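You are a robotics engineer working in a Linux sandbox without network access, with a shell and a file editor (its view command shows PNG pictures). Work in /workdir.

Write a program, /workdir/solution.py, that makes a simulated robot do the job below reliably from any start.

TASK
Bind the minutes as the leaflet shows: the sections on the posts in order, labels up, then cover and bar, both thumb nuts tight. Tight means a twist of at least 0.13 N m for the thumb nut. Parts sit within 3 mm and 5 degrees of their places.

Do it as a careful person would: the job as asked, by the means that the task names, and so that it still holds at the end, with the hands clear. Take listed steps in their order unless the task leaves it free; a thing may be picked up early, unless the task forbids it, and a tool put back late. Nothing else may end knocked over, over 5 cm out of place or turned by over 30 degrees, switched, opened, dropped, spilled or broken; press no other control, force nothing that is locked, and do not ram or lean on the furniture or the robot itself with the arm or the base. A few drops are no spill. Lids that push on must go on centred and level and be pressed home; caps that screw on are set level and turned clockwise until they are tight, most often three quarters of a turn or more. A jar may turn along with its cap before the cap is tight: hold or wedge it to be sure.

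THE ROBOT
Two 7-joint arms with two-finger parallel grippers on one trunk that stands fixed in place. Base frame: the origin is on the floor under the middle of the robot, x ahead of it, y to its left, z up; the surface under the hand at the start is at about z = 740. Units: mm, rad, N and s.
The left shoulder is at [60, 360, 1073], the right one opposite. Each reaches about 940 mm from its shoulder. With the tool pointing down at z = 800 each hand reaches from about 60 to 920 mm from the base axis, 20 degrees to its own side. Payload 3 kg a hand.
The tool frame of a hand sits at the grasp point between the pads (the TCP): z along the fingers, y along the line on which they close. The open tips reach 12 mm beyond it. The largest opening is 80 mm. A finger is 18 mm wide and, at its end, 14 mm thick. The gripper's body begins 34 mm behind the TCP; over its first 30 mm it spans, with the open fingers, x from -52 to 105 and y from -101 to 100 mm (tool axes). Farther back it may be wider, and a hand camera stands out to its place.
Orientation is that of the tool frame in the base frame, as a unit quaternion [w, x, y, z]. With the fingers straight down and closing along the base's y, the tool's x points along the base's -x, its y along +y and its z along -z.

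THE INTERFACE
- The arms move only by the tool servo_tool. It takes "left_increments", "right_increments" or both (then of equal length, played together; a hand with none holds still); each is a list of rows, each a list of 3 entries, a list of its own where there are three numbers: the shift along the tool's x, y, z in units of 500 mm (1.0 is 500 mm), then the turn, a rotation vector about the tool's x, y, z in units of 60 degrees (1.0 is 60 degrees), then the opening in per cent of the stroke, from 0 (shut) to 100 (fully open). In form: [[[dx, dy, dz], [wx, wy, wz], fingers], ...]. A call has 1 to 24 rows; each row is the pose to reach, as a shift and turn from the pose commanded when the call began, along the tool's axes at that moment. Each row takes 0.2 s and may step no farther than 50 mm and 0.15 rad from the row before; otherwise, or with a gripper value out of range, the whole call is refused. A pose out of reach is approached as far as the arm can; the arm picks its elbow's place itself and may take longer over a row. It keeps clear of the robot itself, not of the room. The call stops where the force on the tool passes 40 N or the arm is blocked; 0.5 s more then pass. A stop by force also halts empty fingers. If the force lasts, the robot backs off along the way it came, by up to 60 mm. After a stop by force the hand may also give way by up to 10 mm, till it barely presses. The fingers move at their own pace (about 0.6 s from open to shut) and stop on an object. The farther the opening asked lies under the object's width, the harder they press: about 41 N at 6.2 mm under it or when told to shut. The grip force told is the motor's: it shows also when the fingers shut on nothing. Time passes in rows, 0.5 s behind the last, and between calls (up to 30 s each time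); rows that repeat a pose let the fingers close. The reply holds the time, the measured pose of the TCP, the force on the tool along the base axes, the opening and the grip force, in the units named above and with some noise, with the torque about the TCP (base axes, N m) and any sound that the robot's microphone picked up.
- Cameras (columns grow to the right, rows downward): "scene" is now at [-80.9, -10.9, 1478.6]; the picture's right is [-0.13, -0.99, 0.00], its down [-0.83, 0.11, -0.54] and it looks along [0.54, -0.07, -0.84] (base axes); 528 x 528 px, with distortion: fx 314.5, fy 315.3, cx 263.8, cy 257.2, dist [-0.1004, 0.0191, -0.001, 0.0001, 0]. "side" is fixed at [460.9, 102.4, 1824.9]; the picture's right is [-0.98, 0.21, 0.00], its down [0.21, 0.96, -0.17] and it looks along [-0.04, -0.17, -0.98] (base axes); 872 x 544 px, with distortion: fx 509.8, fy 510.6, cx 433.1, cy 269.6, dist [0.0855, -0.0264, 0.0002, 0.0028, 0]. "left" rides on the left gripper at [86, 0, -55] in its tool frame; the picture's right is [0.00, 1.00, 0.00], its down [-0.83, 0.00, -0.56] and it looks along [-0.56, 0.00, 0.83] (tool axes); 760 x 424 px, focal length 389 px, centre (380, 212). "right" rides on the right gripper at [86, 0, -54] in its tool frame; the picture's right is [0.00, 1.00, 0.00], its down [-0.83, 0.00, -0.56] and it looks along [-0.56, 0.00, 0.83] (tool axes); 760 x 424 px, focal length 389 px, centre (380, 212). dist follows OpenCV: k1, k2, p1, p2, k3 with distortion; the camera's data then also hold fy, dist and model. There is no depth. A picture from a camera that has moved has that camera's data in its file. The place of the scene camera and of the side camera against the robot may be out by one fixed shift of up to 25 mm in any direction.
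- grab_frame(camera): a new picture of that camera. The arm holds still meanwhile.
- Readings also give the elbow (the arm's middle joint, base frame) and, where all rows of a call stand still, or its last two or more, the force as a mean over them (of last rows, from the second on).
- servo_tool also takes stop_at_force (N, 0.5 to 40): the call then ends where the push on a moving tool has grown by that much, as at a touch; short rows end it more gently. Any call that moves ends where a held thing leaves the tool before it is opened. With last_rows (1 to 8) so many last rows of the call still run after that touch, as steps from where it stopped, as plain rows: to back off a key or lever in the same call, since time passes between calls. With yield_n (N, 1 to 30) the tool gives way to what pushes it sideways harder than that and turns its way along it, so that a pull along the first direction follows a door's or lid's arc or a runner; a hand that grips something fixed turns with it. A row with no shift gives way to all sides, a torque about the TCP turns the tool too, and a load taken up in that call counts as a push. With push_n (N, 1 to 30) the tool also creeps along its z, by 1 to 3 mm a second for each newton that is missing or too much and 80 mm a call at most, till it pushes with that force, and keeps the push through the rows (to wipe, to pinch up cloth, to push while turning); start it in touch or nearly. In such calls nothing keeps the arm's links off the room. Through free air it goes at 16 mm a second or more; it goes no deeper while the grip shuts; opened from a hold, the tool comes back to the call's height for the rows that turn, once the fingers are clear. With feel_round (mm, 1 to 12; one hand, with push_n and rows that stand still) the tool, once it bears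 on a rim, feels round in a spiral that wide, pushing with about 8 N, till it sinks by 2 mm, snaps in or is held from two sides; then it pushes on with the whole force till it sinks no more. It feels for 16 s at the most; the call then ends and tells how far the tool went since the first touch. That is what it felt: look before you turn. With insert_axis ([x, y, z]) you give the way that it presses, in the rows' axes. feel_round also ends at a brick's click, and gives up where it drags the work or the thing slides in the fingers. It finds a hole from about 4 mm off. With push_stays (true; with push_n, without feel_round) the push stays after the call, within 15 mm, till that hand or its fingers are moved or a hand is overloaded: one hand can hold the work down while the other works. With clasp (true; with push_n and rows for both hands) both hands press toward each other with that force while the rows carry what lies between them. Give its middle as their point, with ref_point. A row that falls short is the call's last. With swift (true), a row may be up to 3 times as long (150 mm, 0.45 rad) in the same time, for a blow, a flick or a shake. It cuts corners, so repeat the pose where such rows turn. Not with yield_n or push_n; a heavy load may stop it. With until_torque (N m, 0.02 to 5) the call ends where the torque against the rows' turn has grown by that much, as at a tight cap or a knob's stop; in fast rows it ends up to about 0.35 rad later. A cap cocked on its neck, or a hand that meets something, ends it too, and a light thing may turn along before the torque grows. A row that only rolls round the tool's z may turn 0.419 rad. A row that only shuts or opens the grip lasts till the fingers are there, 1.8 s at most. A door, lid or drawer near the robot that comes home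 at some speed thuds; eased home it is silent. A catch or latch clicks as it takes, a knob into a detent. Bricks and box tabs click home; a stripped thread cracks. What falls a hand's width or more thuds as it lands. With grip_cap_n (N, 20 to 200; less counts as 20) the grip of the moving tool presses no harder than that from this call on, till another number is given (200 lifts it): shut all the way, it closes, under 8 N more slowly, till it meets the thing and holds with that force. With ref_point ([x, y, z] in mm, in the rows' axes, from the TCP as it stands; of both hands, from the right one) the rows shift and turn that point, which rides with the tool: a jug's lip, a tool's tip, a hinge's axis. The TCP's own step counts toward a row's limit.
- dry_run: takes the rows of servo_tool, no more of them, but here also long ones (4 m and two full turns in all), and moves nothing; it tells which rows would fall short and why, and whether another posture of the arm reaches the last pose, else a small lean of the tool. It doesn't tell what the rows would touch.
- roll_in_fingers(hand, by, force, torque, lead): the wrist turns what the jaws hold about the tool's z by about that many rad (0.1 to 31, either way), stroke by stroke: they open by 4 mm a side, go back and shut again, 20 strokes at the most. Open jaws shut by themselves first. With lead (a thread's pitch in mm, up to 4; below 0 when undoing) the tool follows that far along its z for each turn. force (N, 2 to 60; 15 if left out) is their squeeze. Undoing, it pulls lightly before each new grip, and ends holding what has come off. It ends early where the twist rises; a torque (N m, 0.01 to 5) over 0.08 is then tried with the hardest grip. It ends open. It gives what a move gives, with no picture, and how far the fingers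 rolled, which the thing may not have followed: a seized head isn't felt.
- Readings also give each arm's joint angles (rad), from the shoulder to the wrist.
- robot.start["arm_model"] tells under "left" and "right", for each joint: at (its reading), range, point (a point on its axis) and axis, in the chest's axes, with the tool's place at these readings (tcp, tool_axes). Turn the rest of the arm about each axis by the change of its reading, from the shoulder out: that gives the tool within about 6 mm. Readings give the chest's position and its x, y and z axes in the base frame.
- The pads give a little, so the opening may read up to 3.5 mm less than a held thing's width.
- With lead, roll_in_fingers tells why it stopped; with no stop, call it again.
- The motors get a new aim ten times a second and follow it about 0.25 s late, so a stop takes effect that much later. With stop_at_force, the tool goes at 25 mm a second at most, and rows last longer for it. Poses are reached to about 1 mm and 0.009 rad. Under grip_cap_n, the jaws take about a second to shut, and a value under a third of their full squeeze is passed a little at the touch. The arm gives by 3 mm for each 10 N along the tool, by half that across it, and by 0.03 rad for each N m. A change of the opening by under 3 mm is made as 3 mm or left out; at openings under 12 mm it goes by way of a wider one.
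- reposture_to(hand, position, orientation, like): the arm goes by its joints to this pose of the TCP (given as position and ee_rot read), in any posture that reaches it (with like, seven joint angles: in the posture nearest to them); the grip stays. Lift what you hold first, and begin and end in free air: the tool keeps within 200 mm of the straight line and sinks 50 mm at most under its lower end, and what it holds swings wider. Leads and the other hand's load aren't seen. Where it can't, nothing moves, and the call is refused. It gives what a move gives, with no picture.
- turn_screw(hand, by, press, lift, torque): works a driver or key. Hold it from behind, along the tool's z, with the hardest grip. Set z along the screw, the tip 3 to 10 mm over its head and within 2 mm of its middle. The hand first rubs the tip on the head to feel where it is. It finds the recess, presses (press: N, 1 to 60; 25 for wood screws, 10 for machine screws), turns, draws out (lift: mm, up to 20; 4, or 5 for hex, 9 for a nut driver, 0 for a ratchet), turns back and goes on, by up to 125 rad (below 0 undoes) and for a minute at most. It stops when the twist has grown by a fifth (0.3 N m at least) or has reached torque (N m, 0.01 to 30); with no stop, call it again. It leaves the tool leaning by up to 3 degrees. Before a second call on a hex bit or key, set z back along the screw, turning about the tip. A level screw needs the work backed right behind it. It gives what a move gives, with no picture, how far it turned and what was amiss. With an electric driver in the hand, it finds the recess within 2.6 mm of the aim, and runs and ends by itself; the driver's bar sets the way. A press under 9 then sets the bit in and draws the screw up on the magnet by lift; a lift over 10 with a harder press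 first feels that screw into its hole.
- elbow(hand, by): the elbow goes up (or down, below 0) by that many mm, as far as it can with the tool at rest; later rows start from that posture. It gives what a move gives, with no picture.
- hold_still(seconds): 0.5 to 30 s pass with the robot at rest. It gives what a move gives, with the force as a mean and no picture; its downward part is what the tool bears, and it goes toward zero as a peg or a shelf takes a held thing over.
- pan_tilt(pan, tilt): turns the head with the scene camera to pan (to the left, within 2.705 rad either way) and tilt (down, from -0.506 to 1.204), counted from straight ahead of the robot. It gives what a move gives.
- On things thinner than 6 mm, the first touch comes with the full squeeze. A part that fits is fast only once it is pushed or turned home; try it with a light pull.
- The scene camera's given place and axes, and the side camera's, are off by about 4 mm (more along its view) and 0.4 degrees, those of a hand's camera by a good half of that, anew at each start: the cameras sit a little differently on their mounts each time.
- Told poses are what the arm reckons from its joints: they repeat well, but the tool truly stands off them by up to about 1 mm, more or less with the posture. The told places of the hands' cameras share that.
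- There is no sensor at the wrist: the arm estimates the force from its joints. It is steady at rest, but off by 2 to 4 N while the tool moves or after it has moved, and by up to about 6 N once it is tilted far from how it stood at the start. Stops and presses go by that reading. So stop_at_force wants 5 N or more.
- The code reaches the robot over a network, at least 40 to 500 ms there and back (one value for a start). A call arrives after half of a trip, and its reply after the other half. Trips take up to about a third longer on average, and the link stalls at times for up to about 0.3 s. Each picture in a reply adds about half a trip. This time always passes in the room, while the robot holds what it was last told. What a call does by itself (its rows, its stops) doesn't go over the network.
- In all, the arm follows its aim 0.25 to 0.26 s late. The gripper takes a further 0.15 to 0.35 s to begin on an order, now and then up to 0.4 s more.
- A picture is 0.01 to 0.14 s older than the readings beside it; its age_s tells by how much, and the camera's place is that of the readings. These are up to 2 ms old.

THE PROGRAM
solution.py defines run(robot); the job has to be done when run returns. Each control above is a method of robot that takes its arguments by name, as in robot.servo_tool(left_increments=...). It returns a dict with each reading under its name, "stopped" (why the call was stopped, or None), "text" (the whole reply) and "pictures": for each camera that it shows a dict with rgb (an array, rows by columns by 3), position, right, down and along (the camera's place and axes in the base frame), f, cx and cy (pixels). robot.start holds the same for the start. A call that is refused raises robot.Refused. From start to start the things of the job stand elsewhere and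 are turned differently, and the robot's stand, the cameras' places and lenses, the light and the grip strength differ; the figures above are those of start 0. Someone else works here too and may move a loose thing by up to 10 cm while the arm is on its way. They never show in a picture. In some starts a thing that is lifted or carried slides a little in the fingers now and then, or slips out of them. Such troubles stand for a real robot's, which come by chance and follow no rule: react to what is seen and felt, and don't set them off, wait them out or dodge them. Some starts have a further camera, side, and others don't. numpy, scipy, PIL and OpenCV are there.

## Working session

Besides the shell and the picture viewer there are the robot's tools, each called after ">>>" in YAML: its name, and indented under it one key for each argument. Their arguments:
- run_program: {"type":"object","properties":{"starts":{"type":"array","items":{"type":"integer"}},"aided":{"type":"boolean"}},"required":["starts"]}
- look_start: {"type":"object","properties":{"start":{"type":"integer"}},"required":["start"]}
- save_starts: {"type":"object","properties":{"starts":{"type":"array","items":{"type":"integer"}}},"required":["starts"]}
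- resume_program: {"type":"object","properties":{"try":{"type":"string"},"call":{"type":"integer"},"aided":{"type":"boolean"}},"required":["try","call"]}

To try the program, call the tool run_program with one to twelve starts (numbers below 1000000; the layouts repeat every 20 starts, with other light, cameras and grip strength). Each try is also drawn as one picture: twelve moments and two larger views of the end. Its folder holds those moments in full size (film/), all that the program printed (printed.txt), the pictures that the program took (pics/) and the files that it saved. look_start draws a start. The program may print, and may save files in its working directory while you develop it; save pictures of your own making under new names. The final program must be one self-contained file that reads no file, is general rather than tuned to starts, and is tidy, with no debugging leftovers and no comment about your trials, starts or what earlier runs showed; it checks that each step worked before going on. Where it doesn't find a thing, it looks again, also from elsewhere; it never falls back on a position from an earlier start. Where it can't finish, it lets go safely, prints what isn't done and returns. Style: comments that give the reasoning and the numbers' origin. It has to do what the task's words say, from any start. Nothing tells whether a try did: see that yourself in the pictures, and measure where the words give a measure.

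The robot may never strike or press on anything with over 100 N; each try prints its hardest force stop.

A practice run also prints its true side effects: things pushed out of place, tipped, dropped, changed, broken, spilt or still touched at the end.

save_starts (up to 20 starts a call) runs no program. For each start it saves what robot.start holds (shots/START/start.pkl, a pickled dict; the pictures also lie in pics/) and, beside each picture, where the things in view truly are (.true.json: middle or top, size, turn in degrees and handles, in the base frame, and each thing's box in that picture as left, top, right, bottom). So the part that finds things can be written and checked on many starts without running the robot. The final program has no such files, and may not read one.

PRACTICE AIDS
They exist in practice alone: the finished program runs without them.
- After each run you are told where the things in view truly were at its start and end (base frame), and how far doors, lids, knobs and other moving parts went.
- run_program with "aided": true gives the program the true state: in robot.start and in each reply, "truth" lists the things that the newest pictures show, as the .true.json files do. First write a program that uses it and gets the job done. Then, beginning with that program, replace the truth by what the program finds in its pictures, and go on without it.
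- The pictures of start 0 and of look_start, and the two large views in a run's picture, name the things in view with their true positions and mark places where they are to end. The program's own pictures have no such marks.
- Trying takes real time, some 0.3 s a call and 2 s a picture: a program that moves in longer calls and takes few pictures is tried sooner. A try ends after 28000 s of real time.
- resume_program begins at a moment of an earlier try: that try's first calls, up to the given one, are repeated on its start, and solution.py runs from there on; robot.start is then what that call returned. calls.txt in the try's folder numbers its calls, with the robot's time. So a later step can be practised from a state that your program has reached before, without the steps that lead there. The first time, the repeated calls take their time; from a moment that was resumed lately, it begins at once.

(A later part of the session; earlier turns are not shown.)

```bash
cd /workdir && cat src/c_find.py
```

```text
# ---------------------------------------------------------------- finding the parts

def patches(view, mask, z):
    """The mask's patches laid on the level plane z, each as (frame, length, width, filled share)."""
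    mask = cv2.morphologyEx(mask.astype(np.uint8), cv2.MORPH_OPEN, np.ones((3, 3), np.uint8))
    for contour in cv2.findContours(mask, cv2.RETR_EXTERNAL, cv2.CHAIN_APPROX_NONE)[0]:
        if len(contour) < 20 or view.ray(contour[:, 0])[:, 2].max() > -0.2:
            continue
        points = view.on_plane(contour[:, 0], z * Z)[:, :2].astype(np.float32)
        middle, (a, b), yaw = cv2.minAreaRect(points)
        yaw = (yaw + (0 if a >= b else 90) + 90) % 180 - 90
        yield Frame([*middle, z], yaw), max(a, b), min(a, b), cv2.contourArea(points) / max(a * b, 1)


# The direction of each colour in the plane of tint(), in degrees; they lie 26 or more apart.
HUES = {"red": -15, "orange": -58, "yellow": -84, "green": -128, "blue": 151, "purple": 48, "navy": 100}


def hue_gaps(red, blue):
    """Degrees between a tint and each of HUES, along the last axis."""
    hue = np.degrees(np.arctan2(blue, red))[..., None]
    return np.abs((hue - np.array(list(HUES.values())) + 180) % 360 - 180)


def coloured(red, blue, colour, level):
    """Where tints are of one of HUES, and stronger than `level`."""
    nearest = np.argmin(hue_gaps(red, blue), -1)
    return (nearest == list(HUES).index(colour)) & (np.hypot(red, blue) > level)


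def sheet_masks(view, colour):
    """Masks of a sheet's colour, at several levels since light and cameras differ. Navy is too
    weak a colour for a steady hue; the blue section has far less red in it."""
    if colour == "navy":
        return ((view.blue > level) & (view.red > -0.5) for level in (0.12, 0.05, 0.2, -0.02))
    return (coloured(view.red, view.blue, colour, level) for level in (0.5, 0.35, 0.65, 0.25))


def find_spine(view, colour, z):
    """The middle of the left long edge of a sheet that lies level, as a frame. A section is 6 mm
    shorter than the cover, and its tab makes it 9 mm wider."""
    for mask in sheet_masks(view, colour):
        for frame, length, width, filled in patches(view, mask, z):
            if abs(length - PLATE[0]) < 14 and abs(width - PLATE[1]) < 14 and filled > 0.8:
                return Frame(frame.at(0, width / 2), frame.yaw)
    return None


def lies_flat(view, top, colour):
    """Whether a sheet lies on the posts with its label up. `top` is the frame between the posts
    where its upper face should be; a sheet that hangs 4 mm higher seems to end short of the spine."""
    def colours(xs, ys):
        return view.sample(top.points([[[x, y, 0] for x in xs] for y in ys]), cv2.blur(view.smooth, (7, 1)))
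    face = colours(range(-100, 101, 5), range(-132, -19, 4))
    own = np.nanmedian(tint(face), (0, 1))
    label = np.mean(face.min(-1) > 1.5 * np.nanmedian(face.min(-1)))        # a fifth of the face
    # Glare changes the colour along the spine, so each place there is compared with its neighbour.
    inner, outer = colours((-80, -70, -60, -20, 0, 20, 60, 70, 80), (3.0, 9.5)) + 4.0
    at_spine = np.mean(np.abs(np.log(outer / inner)).max(1) < 0.15)
    print("flat", own, round(label, 2), round(at_spine, 2))  # DBG
    return hue_gaps(*own)[list(HUES).index(colour)] < 35 and label > 0.06 and at_spine > 0.7


def metal_masks(view):
    """Masks of what is grey like the bar: lighter than the board and less yellow than the rests."""
    grey = (np.abs(view.red) < 0.25) & (view.blue > -0.25) & (view.blue < 0.12)
    levels = np.median(view.light) * np.array([1.3, 1.15, 1.5, 1.0, 1.8, 2.3])
    return ((grey & (view.light > level)).astype(np.uint8) for level in levels)


def shows_strip(view, mask, frame):
    """Whether the mask covers a bar at this frame and ends at a long side; a label may touch the other."""
    grid = frame.points([[[x, y, 0] for x in range(-76, 77, 4)] for y in (-7, 7, -14, 14)])
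    shares = np.mean(view.sample(grid, mask) > 0.5, 1)
    return shares[:2].mean() > 0.8 and shares[2:].min() < 0.4


def find_bars(view, z):
    """What may be the bar, laid on the level plane z: two small holes in a grey strip, a post gap apart."""
    for mask in metal_masks(view):
        contours, tree = cv2.findContours(mask, cv2.RETR_CCOMP, cv2.CHAIN_APPROX_NONE)
        inner = [c[:, 0] for k, c in enumerate(contours) if tree[0, k, 3] >= 0 and 8 < len(c) < 40]
        holes = [view.on_plane(c.mean(0), z * Z) for c in inner]
        for a, b in combinations(sorted(holes, key=lambda hole: hole[0]), 2):
            if abs(np.linalg.norm(b - a) - POST_GAP) < 6:
                frame = between(a, b)
                if shows_strip(view, mask, frame):
                    yield frame


def find_hole(view, centre, reach_mm, radius=HOLE_R, axes=np.eye(3)):
    """The pixel of a round hole's middle, sought round the guess `centre`, and the fit's score."""
    pixels, normals = outline(view, circle(centre, radius, axes), 36)
    shift, score = fit_outline(view.smooth, pixels, normals, view.pixels_for(reach_mm, centre))
    return view.project(centre) + shift, score


def find_tip(view, top, reach_mm, stripes=None):
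    """The same for the top of a post, by the silhouette of its bright, threaded end. Edges behind
    it that run in the direction `stripes`, such as a label's, are taken out of the picture first."""
    body = np.vstack([circle(top, POST_TOP_R), circle(top - POST_CHAMFER * Z, POST_R),
                      circle(top - 8 * Z, POST_R)])
    pixels, normals = outline(view, body)
    aim, image = view.project(top), view.smooth
    keep = normals @ unit(view.project(top - Z) - aim) < 0.35
    if stripes is not None:
        step, size = view.project(top + stripes) - aim, image.shape[1::-1]
        beside = [cv2.warpAffine(image, np.column_stack([np.eye(2), mm * step]), size)
                  for mm in (-13, -7, 7, 13)]
        image = image - np.median(beside + [image], 0)
    shift, score = fit_outline(image, pixels[keep], normals[keep], view.pixels_for(reach_mm, top))
    return aim + shift, score


def fit_nut(view, top, reach_mm):
    """The middle of a nut's top face near the guess `top`, and the fit's score. It is 0 unless
    there is a yellowish disc with a dark hole."""
    for reach in (reach_mm, 1.5):
        pixels, normals = outline(view, np.vstack([circle(top, NUT_R), circle(top - NUT_H * Z, NUT_R)]))
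        aim = view.project(top)
        keep = normals @ (view.project(top - Z) - aim) <= 0.02
        hole = outline(view, circle(top, NUT_HOLE_R), 24)
        shift, score = fit_outline(view.smooth, np.vstack([pixels[keep], hole[0]]),
                                   np.vstack([normals[keep], hole[1]]), view.pixels_for(reach, top))
        top = view.on_plane(aim + shift, top)
    face = view.sample(circle(top, 0.6 * NUT_R)[None], view.smooth)[0]
    middle = view.sample(circle(top, 0.7)[None], view.smooth)[0]
    brass = (tint(face)[:, 1] < -0.3) | (face[:, 1] > GLARE)
    is_nut = brass.mean() > 0.9 and middle.mean() < 0.8 * face.mean()
    return top, score * is_nut


def brass_spots(view, z):
    """The middles of brass-coloured patches of about a nut's size, laid on the level plane z."""
    brass = np.where(view.glare, view.blue < -0.2, (view.blue < -0.55) & (view.red > 0.0) & (view.red < 0.5))
    return [frame.origin for frame, length, width, _ in patches(view, brass, z)
            if 11 < width < 36 and 20 < length < 56]


def find_nuts(view, z):
    """The tops of the nuts that lie flat, laid on the level plane z."""
    return [top for top, score in (fit_nut(view, spot, 10.0) for spot in brass_spots(view, z)) if score > 0.2]


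def brass_near(view, point):
    """The mask of the brass thing at a point, with its greenish flanks and its nearly white glare."""
    mask = (view.red > -0.2) & (view.blue < np.where(view.glare, -0.1, -0.5))
    labels, _ = ndimage.label(ndimage.binary_opening(ndimage.binary_fill_holes(mask), iterations=2))
    near = np.linalg.norm(view.pixels() - view.project(point), axis=-1) < view.pixels_for(15, point)
    return labels == 1 + np.argmax(np.bincount(labels[near], minlength=2)[1:])


def fit_tumbled_nut(views, guess, grounds):
    """Tries each way that a nut can lie against its silhouettes, from straight above and from aslant.
    Returns the overlap, the ground's height, the middle of the knurled disc and the way to the collar."""
    def drawn(view, middle, collar):
        mask = np.zeros(view.light.shape, np.uint8)
        axes = Rotation.align_vectors([collar], [Z])[0].as_matrix()
        for radius, end in ((NUT_R, -KNURL_H / 2), (COLLAR_R, NUT_H - KNURL_H / 2)):
            rims = np.vstack([circle(middle + h * collar, radius, axes) for h in (KNURL_H / 2, end)])
            eighths = np.round(8 * view.project(rims)).astype(np.int32)
            cv2.fillConvexPoly(mask, cv2.convexHull(eighths), 1, shift=3)
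        return mask > 0

    def centre(mask):
        moments = cv2.moments(mask.astype(np.uint8))
        return np.array([moments["m10"], moments["m01"]]) / max(moments["m00"], 1)
    above, masks, fits = views[0], [brass_near(view, guess) for view in views], []
    ways = [(-Z, NUT_H - KNURL_H / 2), (Z, KNURL_H / 2)]                # upright, upside down
    ways += [(rot(Z, yaw) @ X, NUT_R) for yaw in range(0, 360, 8)]      # on its side
    for ground, (collar, height) in product(grounds, ways):
        middle = above.on_plane(centre(masks[0]), (ground + height) * Z)
        middle = above.on_plane(2 * centre(masks[0]) - centre(drawn(above, middle, collar)), middle)
        pairs = [(mask, drawn(view, middle, collar)) for view, mask in zip(views, masks)]
        overlap = np.mean([np.sum(a & b) / max(np.sum(a | b), 1) for a, b in pairs])
        fits.append((overlap, ground, middle, collar))
    print("ways", [(round(f[0], 3), round(f[1]), f[3].round(1).tolist()) for f in sorted(fits, key=lambda fit: -fit[0])[:2]], round(max(f[0] for f in fits if f[3][2] == 1), 3))  # DBG
    return max(fits, key=lambda fit: fit[0])


def triangulate(views, pixels):
    """The point nearest to the rays through one pixel of each view."""
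    across = [np.eye(3) - np.outer(d, d) for d in (unit(v.ray(at)) for v, at in zip(views, pixels))]
    return np.linalg.solve(sum(across), sum(a @ v.position for a, v in zip(across, views)))


def sheet_mask(view, colour, foot):
    """Where a picture shows a sheet's colour, and its part that is clear of the leaflet behind `foot`."""
    clear = foot.local(view.on_plane(view.pixels(), foot.origin))[..., 0] < 30
    mask = next(sheet_masks(view, colour)) & clear
    if colour != "navy" and mask.any():             # the wooden rack is a pale orange, the board a pale green
        level = max(0.6 * np.percentile(np.hypot(view.red, view.blue)[mask], 90), 0.3)
        mask = coloured(view.red, view.blue, colour, level) & clear
    return cv2.morphologyEx(mask.astype(np.uint8), cv2.MORPH_OPEN, np.ones((3, 3), np.uint8)), clear


def sheet_rim(view, colour, foot):
    """Pixels round the largest patch of a sheet's colour, but not where the leaflet cuts it off."""
    mask, clear = sheet_mask(view, colour, foot)
    contours = cv2.findContours(mask, cv2.RETR_EXTERNAL, cv2.CHAIN_APPROX_NONE)[0]
    rim = max(contours, key=cv2.contourArea, default=np.zeros((0, 1, 2), int))[::4, 0]
    return rim[ndimage.binary_erosion(clear, iterations=3)[rim[:, 1], rim[:, 0]]]


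class Silhouettes:
    """A loose sheet's masks in several views, as rays. The rack's plates and the sheets that stand
    at the ys `others` hide part of it."""

    def __init__(self, views, masks, rack, others):
        eyes, rays, seen = [], [], []
        for view, (mask, clear) in zip(views, masks):
            pixels = view.pixels()[::5, ::5][clear[::5, ::5]]
            # The open fingers fill the picture from row 300 down, 130 to 290 px from its middle.
            pixels = pixels[(pixels[:, 1] < 300) | (np.abs(np.abs(pixels[:, 0] - view.c[0]) - 210) > 80)]
            eyes += [view.position] * len(pixels)
            rays.append(view.ray(pixels))
            seen.append(mask[pixels[:, 1], pixels[:, 0]] > 0)
        self.rack, self.eyes, self.rays, self.seen = rack, np.array(eyes), np.vstack(rays), np.concatenate(seen)
        self.plates = [side - k * SLOT_PITCH for k in range(SECTIONS + 1) for side in (-RACK_FACE, RACK_FACE)]
        walls = [(y, RACK_PLATE) for y in self.plates]
        walls += [(y + side * SECTION_T / 2, SECTION) for y in others for side in (-1, 1)]
        self.free = np.min([self.depth(rack.at(0, y, size[1] / 2), rack.R @ rot(X, 90), size)
                            for y, size in walls], 0)

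    def depth(self, middle, axes, size):
        """How far along each ray it meets a rectangle; endless if it misses."""
        start, way = (self.eyes - middle) @ axes, self.rays @ axes
        t = -start[:, 2] / np.where(way[:, 2] == 0, 1e-9, way[:, 2])
        x, y = (np.abs(start[:, k] + t * way[:, k]) for k in (0, 1))
        return np.where((t > 0) & (x < size[0] / 2) & (y < size[1] / 2), t, np.inf)

    def overlap(self, middle, axes):
        drawn = self.depth(middle, axes, SECTION) < self.free
        return np.sum(drawn & self.seen) / max(np.sum(drawn | self.seen), 300)

    def fit_standing(self):
        """The middle and the axes of the best sheet that stands in a slot, between two or on a plate."""
        def pose(x, y, z, lean, yaw):
            """Counted from the top edge, since that is what shows best."""
            axes = self.rack.R @ rot(Z, yaw) @ rot(X, 90 - np.clip(lean, -36, 36))
            return self.rack.at(x, y, z) - SECTION_HEIGHT / 2 * axes[:, 1], axes

        def miss(q):
            middle, axes = pose(*q)
            _, y, z = self.rack.local(middle - SECTION_HEIGHT / 2 * axes[:, 1])
            return -self.overlap(middle, axes) * (y < BY_RACK and -3 < z < RACK_PLATE[1] + 5)
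        feet = [(y, 0) for y in SLOT_PITCH / 2 * np.arange(-2 * SECTIONS - 1, 2)]
        feet += [(y, RACK_PLATE[1]) for y in self.plates]
        starts = [np.r_[[0, y, z] + SECTION_HEIGHT * rot(X, -lean) @ Z, lean, 0]
                  for (y, z), lean in product(feet, range(-35, 36, 5))]
        simplex = np.vstack([np.zeros(5), np.diag([25, 6, 6, 5, 3])])
        fits = [minimize(miss, q, method="Nelder-Mead", options=dict(initial_simplex=q + simplex, xatol=0.5))
                for q in sorted(starts, key=miss)[:4]]
        return pose(*min(fits, key=lambda fit: fit.fun).x)


def fit_sheet(views, rims, size):
    """Lays a rectangle in space on a sheet's rims in several views. Returns its middle, its axes
    (z up), and the share of the rims that fits. Rim inside it counts less: that may be hidden."""
    corners = np.array([[-1, -1, 0], [1, -1, 0], [1, 1, 0], [-1, 1, 0]]) * [*size, 0] / 2

    def miss(q):
        points, beyond = q[:3] + Rotation.from_euler("xyz", q[3:]).apply(corners), []
        for view, rim in zip(views, rims):
            at = view.project(points)
            normals = np.array([unit(side[::-1] * [1, -1]) for side in np.roll(at, -1, 0) - at])
            normals *= np.sign(np.sum(normals * (at - at.mean(0))))
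            beyond.append((rim @ normals.T - np.sum(at * normals, 1)).max(1) + 0.5)
        beyond = np.concatenate(beyond)
        return np.where(beyond > 0, beyond, beyond / 2)

    def solve(q):
        for loss, scale in (("soft_l1", 3.0), ("cauchy", 1.0)):
            fit = least_squares(miss, q, loss=loss, f_scale=scale, x_scale=[1] * 3 + [0.01] * 3, max_nfev=60)
            q = fit.x
        return fit
    start = triangulate(views, [rim.mean(0) for rim in rims])
    fit = min((solve(np.r_[start, tilt, 0, 0]) for tilt in (0.0, -0.8, 0.8, 1.57)), key=lambda fit: fit.cost)
    axes = Rotation.from_euler("xyz", fit.x[3:]).as_matrix()
    x, z = axes[:, 0] * np.sign(axes[0, 0]), axes[:, 2] * np.sign(axes[2, 2])
    return fit.x[:3], np.column_stack([x, np.cross(z, x), z]), np.mean(np.abs(fit.fun) < 1.5)


def shows_label(view, middle, axes):
    """Whether the white label shows on a sheet's upper face; it lies 20 to 70 mm from the middle."""
    xs, ys = np.meshgrid(np.arange(25.0, 66.0, 4), np.arange(-30.0, 31.0, 4))
    one, other = (view.sample(middle + np.dstack([x, ys, 0 * x]) @ axes.T, view.smooth).min(-1)
                  for x in (xs, -xs))
    return np.median(one) > 1.5 * np.median(other)


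def fit_pair(view, pixels, middle, axes):
    """Two holes or tips from their pixels. Their known gap gives the distance; they may be turned
    about the z of `axes`. Returns their middle and that turn in degrees."""
    def miss(q):
        return (view.project(q[:3] + PAIR @ (axes @ rot(Z, q[3])).T) - pixels).ravel()
    q = least_squares(miss, np.r_[middle, 0.0]).x
    return q[:3], float(q[3])


def read_leaflet(view, foot):
    """The sections' colours in the leaflet's order, or None. `foot` is a frame on the line before
    which the leaflet stands. Each step draws the new sheet in full colour, the older ones pale."""
    pixels = view.pixels()
    behind = foot.local(view.on_plane(pixels, foot.at(0, 0, SECTION_HEIGHT + 15)))[..., 0] > -25
    strength, name = np.hypot(view.red, view.blue), np.argmin(hue_gaps(view.red, view.blue), -1)
    places = []
    for k in range(SECTIONS):
        mask = behind & (name == k) & (strength > 0.3)
        if mask.sum() < 200:
            return None
        mask = ndimage.binary_opening(mask & (strength > 0.7 * np.percentile(strength[mask], 90)))
        labels, count = ndimage.label(mask)
        largest = labels == 1 + np.argmax(np.bincount(labels.ravel(), minlength=2)[1:])
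        if count == 0 or largest.sum() < 150:
            return None
        page = view.on_plane(pixels[largest].mean(0), foot.at(40), foot.R @ LEAFLET_NORMAL)
        places.append(foot.local(page)[1:] * [-1, 1])          # to the right and up, for a reader

    def rows_at(turn):
        """The six steps fill two rows of three; the page may stand askew, so their slope is sought."""
        turned = np.array(places) @ rot(Z, turn)[:2, :2]
        by_height = np.argsort(-turned[:, 1]).reshape(2, 3)
        spread = np.ptp(turned[by_height, 1], axis=1).max()
        return spread, [k for row in by_height for k in row[np.argsort(turned[row, 0])]]
    spread, order = min(rows_at(turn) for turn in range(-25, 26))
    return [list(HUES)[k] for k in order] if spread < 20 else None


def edge_map(view, frame, reach_x, reach_y, navy=False):
    """How well the top edge of an upright sheet fits at each place of a level frame, from 0 to 1.
    A section shows its white pages there, the cover its navy. Returns ys, xs and the map."""
    length, width = (PLATE[0], PLATE_T) if navy else (SECTION_LENGTH, SECTION_T)
    half = int(length / 4)
    xs = 2.0 * np.arange(-half - reach_x // 2, half + reach_x // 2 + 1)
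    ys = 0.5 * np.arange(-2 * reach_y - 20, 2 * reach_y + 21)
    grid = frame.points(np.dstack([*np.meshgrid(xs, ys), np.zeros((len(ys), len(xs)))]))
    level = view.sample(grid, 100 * view.blue if navy else view.smooth.min(-1))
    side = int(width + 3)
    ridge = np.nan_to_num(np.minimum(level - np.roll(level, side, 0), level - np.roll(level, -side, 0)))
    ridge = np.maximum(ridge, 0) / (np.abs(ridge) + 12.0)
    fit = ndimage.uniform_filter(ndimage.uniform_filter1d(ridge, 3, 0), (int(2 * width) - 3, 2 * half + 1))
    return ys[20:-20], xs[half:-half], fit[20:-20, half:-half]


def find_edge(view, guess, reach_x, reach_y, navy=False):
    """The frame at the middle of one sheet's top edge, and the fit's score."""
    best = None
    for turn in (0.0, -1.0, 1.0):
        frame = Frame(guess.origin, guess.yaw + turn)
        ys, xs, fit = edge_map(view, frame, reach_x, reach_y, navy)
        i, j = np.unravel_index(np.argmax(fit), fit.shape)
        if best is None or fit[i, j] > best[1] + 0.02:
            best = Frame(frame.at(xs[j], ys[i]), frame.yaw), float(fit[i, j])
    return best


def find_edges(view, guess):
    """The top edges of all sections in the rack, the nearest to the binder first."""
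    best = 0.0, []
    for turn in np.arange(-12.0, 12.1, 1.0):
        frame = Frame(guess.origin, guess.yaw + turn)
        ys, xs, fit = edge_map(view, frame, 100, 220)
        profile = fit.max(1)
        highest = ndimage.maximum_filter1d(profile, 81)         # within half a slot's pitch
        peaks = np.flatnonzero((profile == highest) & (profile > 0.3))
        peaks = np.sort(peaks[np.argsort(-profile[peaks])[:SECTIONS]])[::-1]
        if profile[peaks].sum() > best[0]:
            edges = [Frame(frame.at(xs[np.argmax(fit[i])], ys[i]), frame.yaw) for i in peaks]
            best = profile[peaks].sum(), edges
    return best[1]


def face_and_tab(view, edge):
    """From the label's side: the tint of a section's face, and the x of its index tab's middle."""
    xs = np.arange(-100.0, 101.0, 2.0)
    face, above = (view.sample(edge.points([[[x, SECTION_T / 2, z] for x in xs] for z in zs]), view.smooth)
                   for zs in ((-6, -9, -12), (5, 6.5, 8)))
    colour = np.nanmedian(tint(face).reshape(-1, 2), 0)
    gap = np.nan_to_num(np.linalg.norm(tint(above) - colour, axis=-1).mean(0), nan=1.0)
    return colour, xs[np.argmin(ndimage.uniform_filter1d(gap, int(TAB_WIDTH / 2), mode="constant", cval=1.0))]
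```

>>> run_program:
  starts: [428,443,444,445,446,447,448,449,450,451,452,453]

```text
start 428: the program ran to its end; ended at 1235 s after 566 calls; force stops 0; side effects: none; picture: runs/086_start428/film.png
truly, at the start (base frame, mm): orange section middle [608.0, -218.0, 829.0], turned 38.0 degrees; purple section middle [608.0, -335.0, 829.0], turned 38.0 degrees; blue section middle [608.0, -140.0, 829.0], turned 37.0 degrees; green section middle [608.0, -257.0, 829.0], turned 37.0 degrees; yellow section middle [608.0, -179.0, 829.0], turned 36.0 degrees; red section middle [608.0, -296.0, 829.0], turned 35.0 degrees; binder cover middle [608.0, -374.0, 825.0], turned -49.0 degrees; clamp bar middle [618.0, 210.0, 763.0], turned -90.0 degrees; thumb nut middle [561.0, 369.0, 756.0], turned -43.0 degrees; thumb nut middle [708.0, 307.0, 756.0], turned -145.0 degrees; binder back middle [623.0, 20.0, 774.0], turned -90.0 degrees; binding board middle [588.0, 0.0, 764.0], turned -90.0 degrees; binder leaflet middle [910.0, 56.0, 873.0], turned -97.0 degrees; white lead middle [694.0, -590.0, 743.0]
truly, at the end (base frame, mm): orange section middle [624.0, 16.0, 755.0], turned -90.0 degrees; purple section middle [624.0, 16.0, 760.0], turned -90.0 degrees; blue section middle [623.0, 17.0, 765.0], turned -90.0 degrees; green section middle [623.0, 17.0, 770.0], turned -90.0 degrees; yellow section middle [623.0, 17.0, 775.0], turned -90.0 degrees; red section middle [623.0, 17.0, 780.0], turned -90.0 degrees; binder cover middle [623.0, 22.0, 784.0], turned -90.0 degrees; clamp bar middle [623.0, 85.0, 787.0], turned -90.0 degrees; thumb nut middle [663.0, 85.0, 796.0], turned 93.0 degrees; thumb nut middle [583.0, 85.0, 796.0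], turned 48.0 degrees
DONE ['purple@66', 'blue@127', 'blue@149', 'blue@172', 'blue@248', 'blue@273'] slips 3 hookfails 0

start 443: the program ran to its end; ended at 685 s after 387 calls; force stops 0; side effects: none; picture: runs/086_start443/film.png
truly, at the start (base frame, mm): orange section middle [408.0, -218.0, 829.0], turned 44.0 degrees; purple section middle [408.0, -335.0, 829.0], turned 43.0 degrees; blue section middle [408.0, -140.0, 829.0], turned 43.0 degrees; green section middle [408.0, -257.0, 829.0], turned 42.0 degrees; yellow section middle [408.0, -179.0, 829.0], turned 41.0 degrees; red section middle [408.0, -296.0, 829.0], turned 40.0 degrees; binder cover middle [408.0, -374.0, 825.0], turned -57.0 degrees; clamp bar middle [418.0, 210.0, 763.0], turned -90.0 degrees; thumb nut middle [295.0, 331.0, 756.0], turned 95.0 degrees; thumb nut middle [404.0, 149.0, 756.0], turned -96.0 degrees; binder leaflet middle [673.0, 7.0, 873.0], turned -93.0 degrees; white plug middle [585.0, -554.0, 747.0], turned -90.0 degrees; white lead middle [494.0, -590.0, 743.0]; binding board middle [388.0, 0.0, 764.0], turned -90.0 degrees; loudspeaker middle [713.0, -550.0, 816.0], turned -90.0 degrees; white plug middle [585.0, -626.0, 747.0], turned -90.0 degrees
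truly, at the end (base frame, mm): orange section middle [422.0, 14.0, 755.0], turned -90.0 degrees; purple section middle [422.0, 14.0, 760.0], turned -90.0 degrees; blue section middle [422.0, 14.0, 765.0], turned -90.0 degrees; green section middle [423.0, 14.0, 770.0], turned -90.0 degrees; yellow section middle [422.0, 14.0, 775.0], turned -90.0 degrees; red section middle [422.0, 13.0, 780.0], turned -90.0 degrees; binder cover middle [422.0, 20.0, 784.0], turned -90.0 degrees; clamp bar middle [422.0, 82.0, 787.0], turned -90.0 degrees; thumb nut middle [382.0, 82.0, 796.0], turned -85.0 degrees; thumb nut middle [462.0, 82.0, 796.0], turned 36.0 degrees; white lead middle [494.0, -590.0, 743.0]; white plug middle [585.0, -554.0, 747.0], turned -90.0 degrees; white plug middle [585.0, -626.0, 747.0], turned -90.0 degrees; loudspeaker middle [713.0, -550.0, 816.0], turned -90.0 degrees
DONE [] slips 0 hookfails 0

start 444: the program ran to its end; ended at 816 s after 392 calls; force stops 0; side effects: none; picture: runs/086_start444/film.png
truly, at the start (base frame, mm): orange section middle [508.0, -268.0, 829.0], turned 35.0 degrees; purple section middle [508.0, -385.0, 829.0], turned 35.0 degrees; blue section middle [508.0, -190.0, 829.0], turned 34.0 degrees; green section middle [508.0, -307.0, 829.0], turned 34.0 degrees; yellow section middle [508.0, -229.0, 829.0], turned 33.0 degrees; red section middle [508.0, -346.0, 829.0], turned 32.0 degrees; binder cover middle [508.0, -424.0, 825.0], turned -51.0 degrees; clamp bar middle [518.0, 160.0, 763.0], turned -90.0 degrees; thumb nut middle [635.0, 107.0, 756.0], turned 123.0 degrees; thumb nut middle [435.0, 78.0, 756.0], turned 126.0 degrees; binder back middle [523.0, -30.0, 774.0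], turned -90.0 degrees; binding board middle [488.0, -50.0, 764.0], turned -90.0 degrees; binder leaflet middle [777.0, -3.0, 873.0], turned -86.0 degrees; white lead middle [594.0, -640.0, 743.0]; white plug middle [685.0, -604.0, 747.0], turned -90.0 degrees
truly, at the end (base frame, mm): orange section middle [523.0, -32.0, 755.0], turned -91.0 degrees; purple section middle [523.0, -32.0, 760.0], turned -91.0 degrees; blue section middle [523.0, -32.0, 765.0], turned -91.0 degrees; green section middle [523.0, -32.0, 770.0], turned -91.0 degrees; yellow section middle [524.0, -32.0, 775.0], turned -91.0 degrees; red section middle [523.0, -32.0, 780.0], turned -91.0 degrees; binder cover middle [524.0, -26.0, 784.0], turned -91.0 degrees; clamp bar middle [524.0, 36.0, 787.0], turned -91.0 degrees; thumb nut middle [484.0, 36.0, 796.0], turned -49.0 degrees; thumb nut middle [564.0, 36.0, 796.0], turned -112.0 degrees; white lead middle [594.0, -640.0, 743.0]
DONE [] slips 0 hookfails 0

start 445: the program ran to its end; ended at 768 s after 424 calls; force stops 0; side effects: none; picture: runs/086_start445/film.png
truly, at the start (base frame, mm): orange section middle [558.0, -168.0, 829.0], turned 41.0 degrees; purple section middle [558.0, -285.0, 829.0], turned 40.0 degrees; blue section middle [558.0, -90.0, 829.0], turned 39.0 degrees; green section middle [558.0, -207.0, 829.0], turned 39.0 degrees; yellow section middle [558.0, -129.0, 829.0], turned 38.0 degrees; red section middle [558.0, -246.0, 829.0], turned 37.0 degrees; binder cover middle [558.0, -324.0, 825.0], turned -57.0 degrees; clamp bar middle [568.0, 260.0, 763.0], turned -90.0 degrees; thumb nut middle [589.0, 191.0, 756.0], turned -16.0 degrees; thumb nut middle [439.0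, 163.0, 756.0], turned -99.0 degrees; binder back middle [573.0, 70.0, 774.0], turned -90.0 degrees; binder leaflet middle [858.0, -3.0, 873.0], turned -83.0 degrees; binding board middle [538.0, 50.0, 764.0], turned -90.0 degrees; white lead middle [644.0, -540.0, 743.0]; white plug middle [735.0, -504.0, 747.0], turned -90.0 degrees
truly, at the end (base frame, mm): orange section middle [572.0, 67.0, 755.0], turned -90.0 degrees; purple section middle [572.0, 67.0, 760.0], turned -90.0 degrees; blue section middle [572.0, 67.0, 765.0], turned -90.0 degrees; green section middle [572.0, 67.0, 770.0], turned -90.0 degrees; yellow section middle [572.0, 67.0, 775.0], turned -90.0 degrees; red section middle [571.0, 67.0, 780.0], turned -91.0 degrees; binder cover middle [572.0, 73.0, 784.0], turned -90.0 degrees; clamp bar middle [573.0, 135.0, 787.0], turned -90.0 degrees; thumb nut middle [532.0, 135.0, 796.0], turned -179.0 degrees; thumb nut middle [612.0, 135.0, 796.0], turned 41.0 degrees; white lead middle [644.0, -540.0, 743.0]
DONE ['green@140'] slips 1 hookfails 0

start 446: the program ran to its end; ended at 756 s after 381 calls; force stops 0; side effects: none; picture: runs/086_start446/film.png
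truly, at the start (base frame, mm): orange section middle [458.0, -318.0, 829.0], turned 31.0 degrees; purple section middle [458.0, -435.0, 829.0], turned 31.0 degrees; blue section middle [458.0, -240.0, 829.0], turned 30.0 degrees; green section middle [458.0, -357.0, 829.0], turned 30.0 degrees; yellow section middle [458.0, -279.0, 829.0], turned 29.0 degrees; red section middle [458.0, -396.0, 829.0], turned 29.0 degrees; binder cover middle [458.0, -474.0, 825.0], turned -45.0 degrees; clamp bar middle [468.0, 110.0, 763.0], turned -90.0 degrees; thumb nut middle [573.0, 180.0, 756.0], turned -161.0 degrees; thumb nut middle [557.0, 43.0, 756.0], turned -68.0 degrees; binder leaflet middle [741.0, 5.0, 873.0], turned -92.0 degrees; binder back middle [473.0, -80.0, 774.0], turned -90.0 degrees; binding board middle [438.0, -100.0, 764.0], turned -90.0 degrees; white lead middle [544.0, -690.0, 743.0]; white plug middle [635.0, -654.0, 747.0], turned -90.0 degrees; white plug middle [635.0, -726.0, 747.0], turned -90.0 degrees
truly, at the end (base frame, mm): orange section middle [475.0, -83.0, 755.0], turned -89.0 degrees; purple section middle [474.0, -83.0, 760.0], turned -89.0 degrees; blue section middle [475.0, -83.0, 765.0], turned -89.0 degrees; green section middle [475.0, -83.0, 770.0], turned -89.0 degrees; yellow section middle [474.0, -83.0, 775.0], turned -90.0 degrees; red section middle [475.0, -83.0, 780.0], turned -89.0 degrees; binder cover middle [475.0, -77.0, 784.0], turned -89.0 degrees; clamp bar middle [473.0, -14.0, 787.0], turned -90.0 degrees; thumb nut middle [433.0, -15.0, 796.0], turned 38.0 degrees; thumb nut middle [513.0, -14.0, 796.0], turned 70.0 degrees; white lead middle [544.0, -690.0, 743.0]; white plug middle [635.0, -654.0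, 747.0], turned -90.0 degrees; white plug middle [635.0, -726.0, 747.0], turned -90.0 degrees
DONE [] slips 0 hookfails 0

start 447: the program ran to its end; ended at 397 s after 221 calls; force stops 0; side effects: none; picture: runs/086_start447/film.png
truly, at the start (base frame, mm): orange section middle [608.0, -268.0, 829.0], turned 37.0 degrees; purple section middle [608.0, -385.0, 829.0], turned 36.0 degrees; blue section middle [608.0, -190.0, 829.0], turned 36.0 degrees; green section middle [608.0, -307.0, 829.0], turned 35.0 degrees; yellow section middle [608.0, -229.0, 829.0], turned 34.0 degrees; red section middle [608.0, -346.0, 829.0], turned 34.0 degrees; binder cover middle [608.0, -424.0, 825.0], turned -49.0 degrees; clamp bar middle [618.0, 160.0, 763.0], turned -90.0 degrees; thumb nut middle [689.0, 273.0, 756.0], turned 87.0 degrees; thumb nut middle [606.0, 212.0, 756.0], turned 91.0 degrees; binder back middle [623.0, -30.0, 774.0], turned -90.0 degrees; binding board middle [588.0, -50.0, 764.0], turned -90.0 degrees; binder leaflet middle [897.0, -31.0, 873.0], turned -100.0 degrees
truly, at the end (base frame, mm): orange section middle [625.0, -16.0, 755.0], turned -90.0 degrees; purple section middle [625.0, -16.0, 760.0], turned -90.0 degrees; blue section middle [625.0, -16.0, 765.0], turned -90.0 degrees; green section middle [625.0, -16.0, 770.0], turned -90.0 degrees; yellow section middle [625.0, -95.0, 776.0], turned 86.0 degrees; red section middle [608.0, -346.0, 829.0], turned 47.0 degrees; binder cover middle [608.0, -424.0, 825.0], turned -14.0 degrees; clamp bar middle [618.0, 160.0, 763.0], turned -90.0 degrees; thumb nut middle [689.0, 273.0, 756.0], turned 86.0 degrees; thumb nut middle [618.0, 260.0, 756.0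], turned 91.0 degrees
FAILED at call 216 binder
    self.measure_posts(8.0)
    ~~~~~~~~~~~~~~~~~~^^^^^
  File "solution.py", line 890, in measure_posts
    self.find_binder()
    ~~~~~~~~~~~~~~~~^^
  File "solution.py", line 814, in find_binder
    raise Trouble("the binder is not in sight")
<run_path>.Trouble: the binder is not in sight
 ['yellow@156', 'yellow@178'] slips 1 hookfails 0

start 448: the program ran to its end; ended at 572 s after 320 calls; force stops 0; side effects: none; picture: runs/086_start448/film.png
truly, at the start (base frame, mm): orange section middle [608.0, -218.0, 829.0], turned 38.0 degrees; purple section middle [608.0, -335.0, 829.0], turned 38.0 degrees; blue section middle [608.0, -140.0, 829.0], turned 37.0 degrees; green section middle [608.0, -257.0, 829.0], turned 37.0 degrees; yellow section middle [608.0, -179.0, 829.0], turned 36.0 degrees; red section middle [608.0, -296.0, 829.0], turned 35.0 degrees; binder cover middle [608.0, -374.0, 825.0], turned -49.0 degrees; clamp bar middle [618.0, 210.0, 763.0], turned -90.0 degrees; thumb nut middle [561.0, 369.0, 756.0], turned -43.0 degrees; thumb nut middle [708.0, 307.0, 756.0], turned -145.0 degrees; binder back middle [623.0, 20.0, 774.0], turned -90.0 degrees; binding board middle [588.0, 0.0, 764.0], turned -90.0 degrees; binder leaflet middle [910.0, 56.0, 873.0], turned -97.0 degrees
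truly, at the end (base frame, mm): orange section middle [624.0, 16.0, 755.0], turned -90.0 degrees; purple section middle [623.0, 16.0, 760.0], turned -90.0 degrees; blue section middle [624.0, 16.0, 765.0], turned -90.0 degrees; green section middle [624.0, 16.0, 770.0], turned -90.0 degrees; yellow section middle [624.0, 16.0, 775.0], turned -90.0 degrees; red section middle [624.0, 15.0, 780.0], turned -90.0 degrees; binder cover middle [624.0, 21.0, 784.0], turned -90.0 degrees; clamp bar middle [623.0, 84.0, 788.0], turned -89.0 degrees; thumb nut middle [561.0, 369.0, 756.0], turned -43.0 degrees; thumb nut middle [708.0, 307.0, 756.0], turned -145.0 degrees
FAILED at call 315 n.py", line 1574, in lay_bar
    if self.bar_is_on():
       ~~~~~~~~~~~~~~^^
  File "solution.py", line 1580, in bar_is_on
    view = self.measure_posts()
  File "solution.py", line 896, in measure_posts
    raise Trouble("the posts are not in sight")
<run_path>.Trouble: the posts are not in sight
 ['blue@92', 'green@154'] slips 2 hookfails 0

start 449: the program ran to its end; ended at 755 s after 401 calls; force stops 0; side effects: none; picture: runs/086_start449/film.png
truly, at the start (base frame, mm): orange section middle [608.0, -268.0, 829.0], turned 33.0 degrees; purple section middle [608.0, -385.0, 829.0], turned 32.0 degrees; blue section middle [608.0, -190.0, 829.0], turned 31.0 degrees; green section middle [608.0, -307.0, 829.0], turned 31.0 degrees; yellow section middle [608.0, -229.0, 829.0], turned 31.0 degrees; red section middle [608.0, -346.0, 829.0], turned 30.0 degrees; binder cover middle [608.0, -424.0, 825.0], turned -46.0 degrees; clamp bar middle [618.0, 160.0, 763.0], turned -90.0 degrees; thumb nut middle [713.0, 313.0, 756.0], turned 110.0 degrees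; thumb nut middle [698.0, 95.0, 756.0], turned -105.0 degrees; binder back middle [623.0, -30.0, 774.0], turned -90.0 degrees; binding board middle [588.0, -50.0, 764.0], turned -90.0 degrees; binder leaflet middle [881.0, -14.0, 873.0], turned -91.0 degrees; white lead middle [694.0, -640.0, 743.0]; white plug middle [785.0, -604.0, 747.0], turned -90.0 degrees
truly, at the end (base frame, mm): orange section middle [621.0, -36.0, 755.0], turned -90.0 degrees; purple section middle [621.0, -36.0, 760.0], turned -90.0 degrees; blue section middle [622.0, -36.0, 765.0], turned -90.0 degrees; green section middle [622.0, -36.0, 770.0], turned -90.0 degrees; yellow section middle [622.0, -36.0, 775.0], turned -90.0 degrees; red section middle [622.0, -36.0, 780.0], turned -90.0 degrees; binder cover middle [622.0, -31.0, 784.0], turned -90.0 degrees; clamp bar middle [622.0, 31.0, 787.0], turned -90.0 degrees; thumb nut middle [582.0, 32.0, 796.0], turned -59.0 degrees; thumb nut middle [662.0, 32.0, 796.0], turned 9.0 degrees
DONE [] slips 1 hookfails 0

start 450: the program ran to its end; ended at 703 s after 383 calls; force stops 0; side effects: none; picture: runs/086_start450/film.png
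truly, at the start (base frame, mm): orange section middle [408.0, -118.0, 829.0], turned 40.0 degrees; purple section middle [408.0, -235.0, 829.0], turned 39.0 degrees; blue section middle [408.0, -40.0, 829.0], turned 39.0 degrees; green section middle [408.0, -157.0, 829.0], turned 38.0 degrees; yellow section middle [408.0, -79.0, 829.0], turned 37.0 degrees; red section middle [408.0, -196.0, 829.0], turned 37.0 degrees; binder cover middle [408.0, -274.0, 825.0], turned -53.0 degrees; clamp bar middle [418.0, 310.0, 763.0], turned -90.0 degrees; thumb nut middle [382.0, 487.0, 756.0], turned -36.0 degrees; thumb nut middle [418.0, 257.0, 756.0], turned 144.0 degrees; binder leaflet middle [668.0, 167.0, 873.0], turned -90.0 degrees; binder back middle [423.0, 120.0, 774.0], turned -90.0 degrees; binding board middle [388.0, 100.0, 764.0], turned -90.0 degrees; loudspeaker middle [713.0, -450.0, 816.0], turned -90.0 degrees; white plug middle [585.0, -454.0, 747.0], turned -90.0 degrees
truly, at the end (base frame, mm): orange section middle [427.0, 114.0, 755.0], turned -89.0 degrees; purple section middle [426.0, 114.0, 760.0], turned -89.0 degrees; blue section middle [427.0, 114.0, 765.0], turned -89.0 degrees; green section middle [427.0, 113.0, 770.0], turned -89.0 degrees; yellow section middle [427.0, 113.0, 775.0], turned -89.0 degrees; red section middle [426.0, 113.0, 780.0], turned -89.0 degrees; binder cover middle [427.0, 119.0, 784.0], turned -89.0 degrees; clamp bar middle [425.0, 181.0, 787.0], turned -89.0 degrees; thumb nut middle [385.0, 181.0, 796.0], turned 144.0 degrees; thumb nut middle [465.0, 183.0, 796.0], turned -83.0 degrees; white lead middle [494.0, -490.0, 743.0]; white plug middle [585.0, -454.0, 747.0], turned -90.0 degrees; white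 plug middle [585.0, -526.0, 747.0], turned -90.0 degrees; loudspeaker middle [713.0, -450.0, 816.0], turned -90.0 degrees
DONE [] slips 0 hookfails 0

start 451: the program ran to its end; ended at 749 s after 402 calls; force stops 0; side effects: none; picture: runs/086_start451/film.png
truly, at the start (base frame, mm): orange section middle [458.0, -118.0, 829.0], turned 40.0 degrees; purple section middle [458.0, -235.0, 829.0], turned 40.0 degrees; blue section middle [458.0, -40.0, 829.0], turned 39.0 degrees; green section middle [458.0, -157.0, 829.0], turned 38.0 degrees; yellow section middle [458.0, -79.0, 829.0], turned 38.0 degrees; red section middle [458.0, -196.0, 829.0], turned 37.0 degrees; binder cover middle [458.0, -274.0, 825.0], turned -53.0 degrees; clamp bar middle [468.0, 310.0, 763.0], turned -90.0 degrees; thumb nut middle [560.0, 374.0, 756.0], turned 86.0 degrees; thumb nut middle [341.0, 393.0, 756.0], turned 44.0 degrees; binder leaflet middle [741.0, 137.0, 873.0], turned -91.0 degrees; binder back middle [473.0, 120.0, 774.0], turned -90.0 degrees; binding board middle [438.0, 100.0, 764.0], turned -90.0 degrees; white plug middle [635.0, -454.0, 747.0], turned -90.0 degrees; white lead middle [544.0, -490.0, 743.0]; loudspeaker middle [763.0, -450.0, 816.0], turned -90.0 degrees
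truly, at the end (base frame, mm): orange section middle [474.0, 118.0, 755.0], turned -90.0 degrees; purple section middle [474.0, 118.0, 760.0], turned -90.0 degrees; blue section middle [474.0, 118.0, 765.0], turned -90.0 degrees; green section middle [474.0, 118.0, 770.0], turned -90.0 degrees; yellow section middle [473.0, 118.0, 775.0], turned -90.0 degrees; red section middle [473.0, 118.0, 780.0], turned -90.0 degrees; binder cover middle [473.0, 124.0, 784.0], turned -90.0 degrees; clamp bar middle [473.0, 186.0, 787.0], turned -89.0 degrees; thumb nut middle [433.0, 186.0, 796.0], turned -85.0 degrees; thumb nut middle [513.0, 186.0, 796.0], turned -180.0 degrees; white lead middle [544.0, -490.0, 743.0]; white plug middle [635.0, -454.0, 747.0], turned -90.0 degrees; white plug middle [635.0, -526.0, 747.0], turned -90.0 degrees
DONE ['blue@93'] slips 1 hookfails 0

start 452: the program ran to its end; ended at 827 s after 381 calls; force stops 0; side effects: none; picture: runs/086_start452/film.png
truly, at the start (base frame, mm): orange section middle [458.0, -268.0, 829.0], turned 47.0 degrees; purple section middle [458.0, -385.0, 829.0], turned 46.0 degrees; blue section middle [458.0, -190.0, 829.0], turned 45.0 degrees; green section middle [458.0, -307.0, 829.0], turned 44.0 degrees; yellow section middle [458.0, -229.0, 829.0], turned 43.0 degrees; red section middle [458.0, -346.0, 829.0], turned 42.0 degrees; binder cover middle [458.0, -424.0, 825.0], turned -58.0 degrees; clamp bar middle [468.0, 160.0, 763.0], turned -90.0 degrees; thumb nut middle [337.0, 107.0, 756.0], turned 180.0 degrees; thumb nut middle [425.0, 349.0, 756.0], turned 108.0 degrees; binder back middle [473.0, -30.0, 774.0], turned -90.0 degrees; binding board middle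 [438.0, -50.0, 764.0], turned -90.0 degrees; white plug middle [635.0, -604.0, 747.0], turned -90.0 degrees; white lead middle [544.0, -640.0, 743.0]; loudspeaker middle [763.0, -600.0, 816.0], turned -90.0 degrees; white plug middle [635.0, -676.0, 747.0], turned -90.0 degrees
truly, at the end (base frame, mm): orange section middle [473.0, -34.0, 755.0], turned -90.0 degrees; purple section middle [473.0, -34.0, 760.0], turned -90.0 degrees; blue section middle [473.0, -34.0, 765.0], turned -90.0 degrees; green section middle [473.0, -34.0, 770.0], turned -90.0 degrees; yellow section middle [473.0, -34.0, 775.0], turned -90.0 degrees; red section middle [473.0, -34.0, 780.0], turned -90.0 degrees; binder cover middle [473.0, -28.0, 784.0], turned -90.0 degrees; clamp bar middle [473.0, 35.0, 787.0], turned -90.0 degrees; thumb nut middle [513.0, 34.0, 796.0], turned -52.0 degrees; thumb nut middle [433.0, 34.0, 796.0], turned -70.0 degrees; white lead middle [544.0, -640.0, 743.0]; white plug middle [635.0, -604.0, 747.0], turned -90.0 degrees; white plug middle [635.0, -676.0, 747.0], turned -90.0 degrees
DONE [] slips 0 hookfails 0

start 453: the program ran to its end; ended at 695 s after 370 calls; force stops 0; side effects: none; picture: runs/086_start453/film.png
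truly, at the start (base frame, mm): orange section middle [508.0, -218.0, 829.0], turned 40.0 degrees; purple section middle [508.0, -335.0, 829.0], turned 40.0 degrees; blue section middle [508.0, -140.0, 829.0], turned 39.0 degrees; green section middle [508.0, -257.0, 829.0], turned 38.0 degrees; yellow section middle [508.0, -179.0, 829.0], turned 38.0 degrees; red section middle [508.0, -296.0, 829.0], turned 37.0 degrees; binder cover middle [508.0, -374.0, 825.0], turned -51.0 degrees; clamp bar middle [518.0, 210.0, 763.0], turned -90.0 degrees; thumb nut middle [565.0, 365.0, 756.0], turned 37.0 degrees; thumb nut middle [466.0, 359.0, 756.0], turned 124.0 degrees; binding board middle [488.0, 0.0, 764.0], turned -90.0 degrees; binder back middle [523.0, 20.0, 774.0], turned -90.0 degrees; white lead middle [594.0, -590.0, 743.0]; white plug middle [685.0, -554.0, 747.0], turned -90.0 degrees; binder leaflet middle [812.0, -15.0, 873.0], turned -80.0 degrees
truly, at the end (base frame, mm): orange section middle [525.0, 15.0, 755.0], turned -90.0 degrees; purple section middle [525.0, 15.0, 760.0], turned -90.0 degrees; blue section middle [525.0, 15.0, 765.0], turned -90.0 degrees; green section middle [525.0, 15.0, 770.0], turned -90.0 degrees; yellow section middle [525.0, 15.0, 775.0], turned -90.0 degrees; red section middle [525.0, 15.0, 780.0], turned -90.0 degrees; binder cover middle [525.0, 21.0, 784.0], turned -90.0 degrees; clamp bar middle [525.0, 83.0, 787.0], turned -90.0 degrees; thumb nut middle [485.0, 83.0, 796.0], turned -143.0 degrees; thumb nut middle [565.0, 83.0, 796.0], turned -113.0 degrees; white lead middle [594.0, -590.0, 743.0]
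DONE [] slips 0 hookfails 0
```

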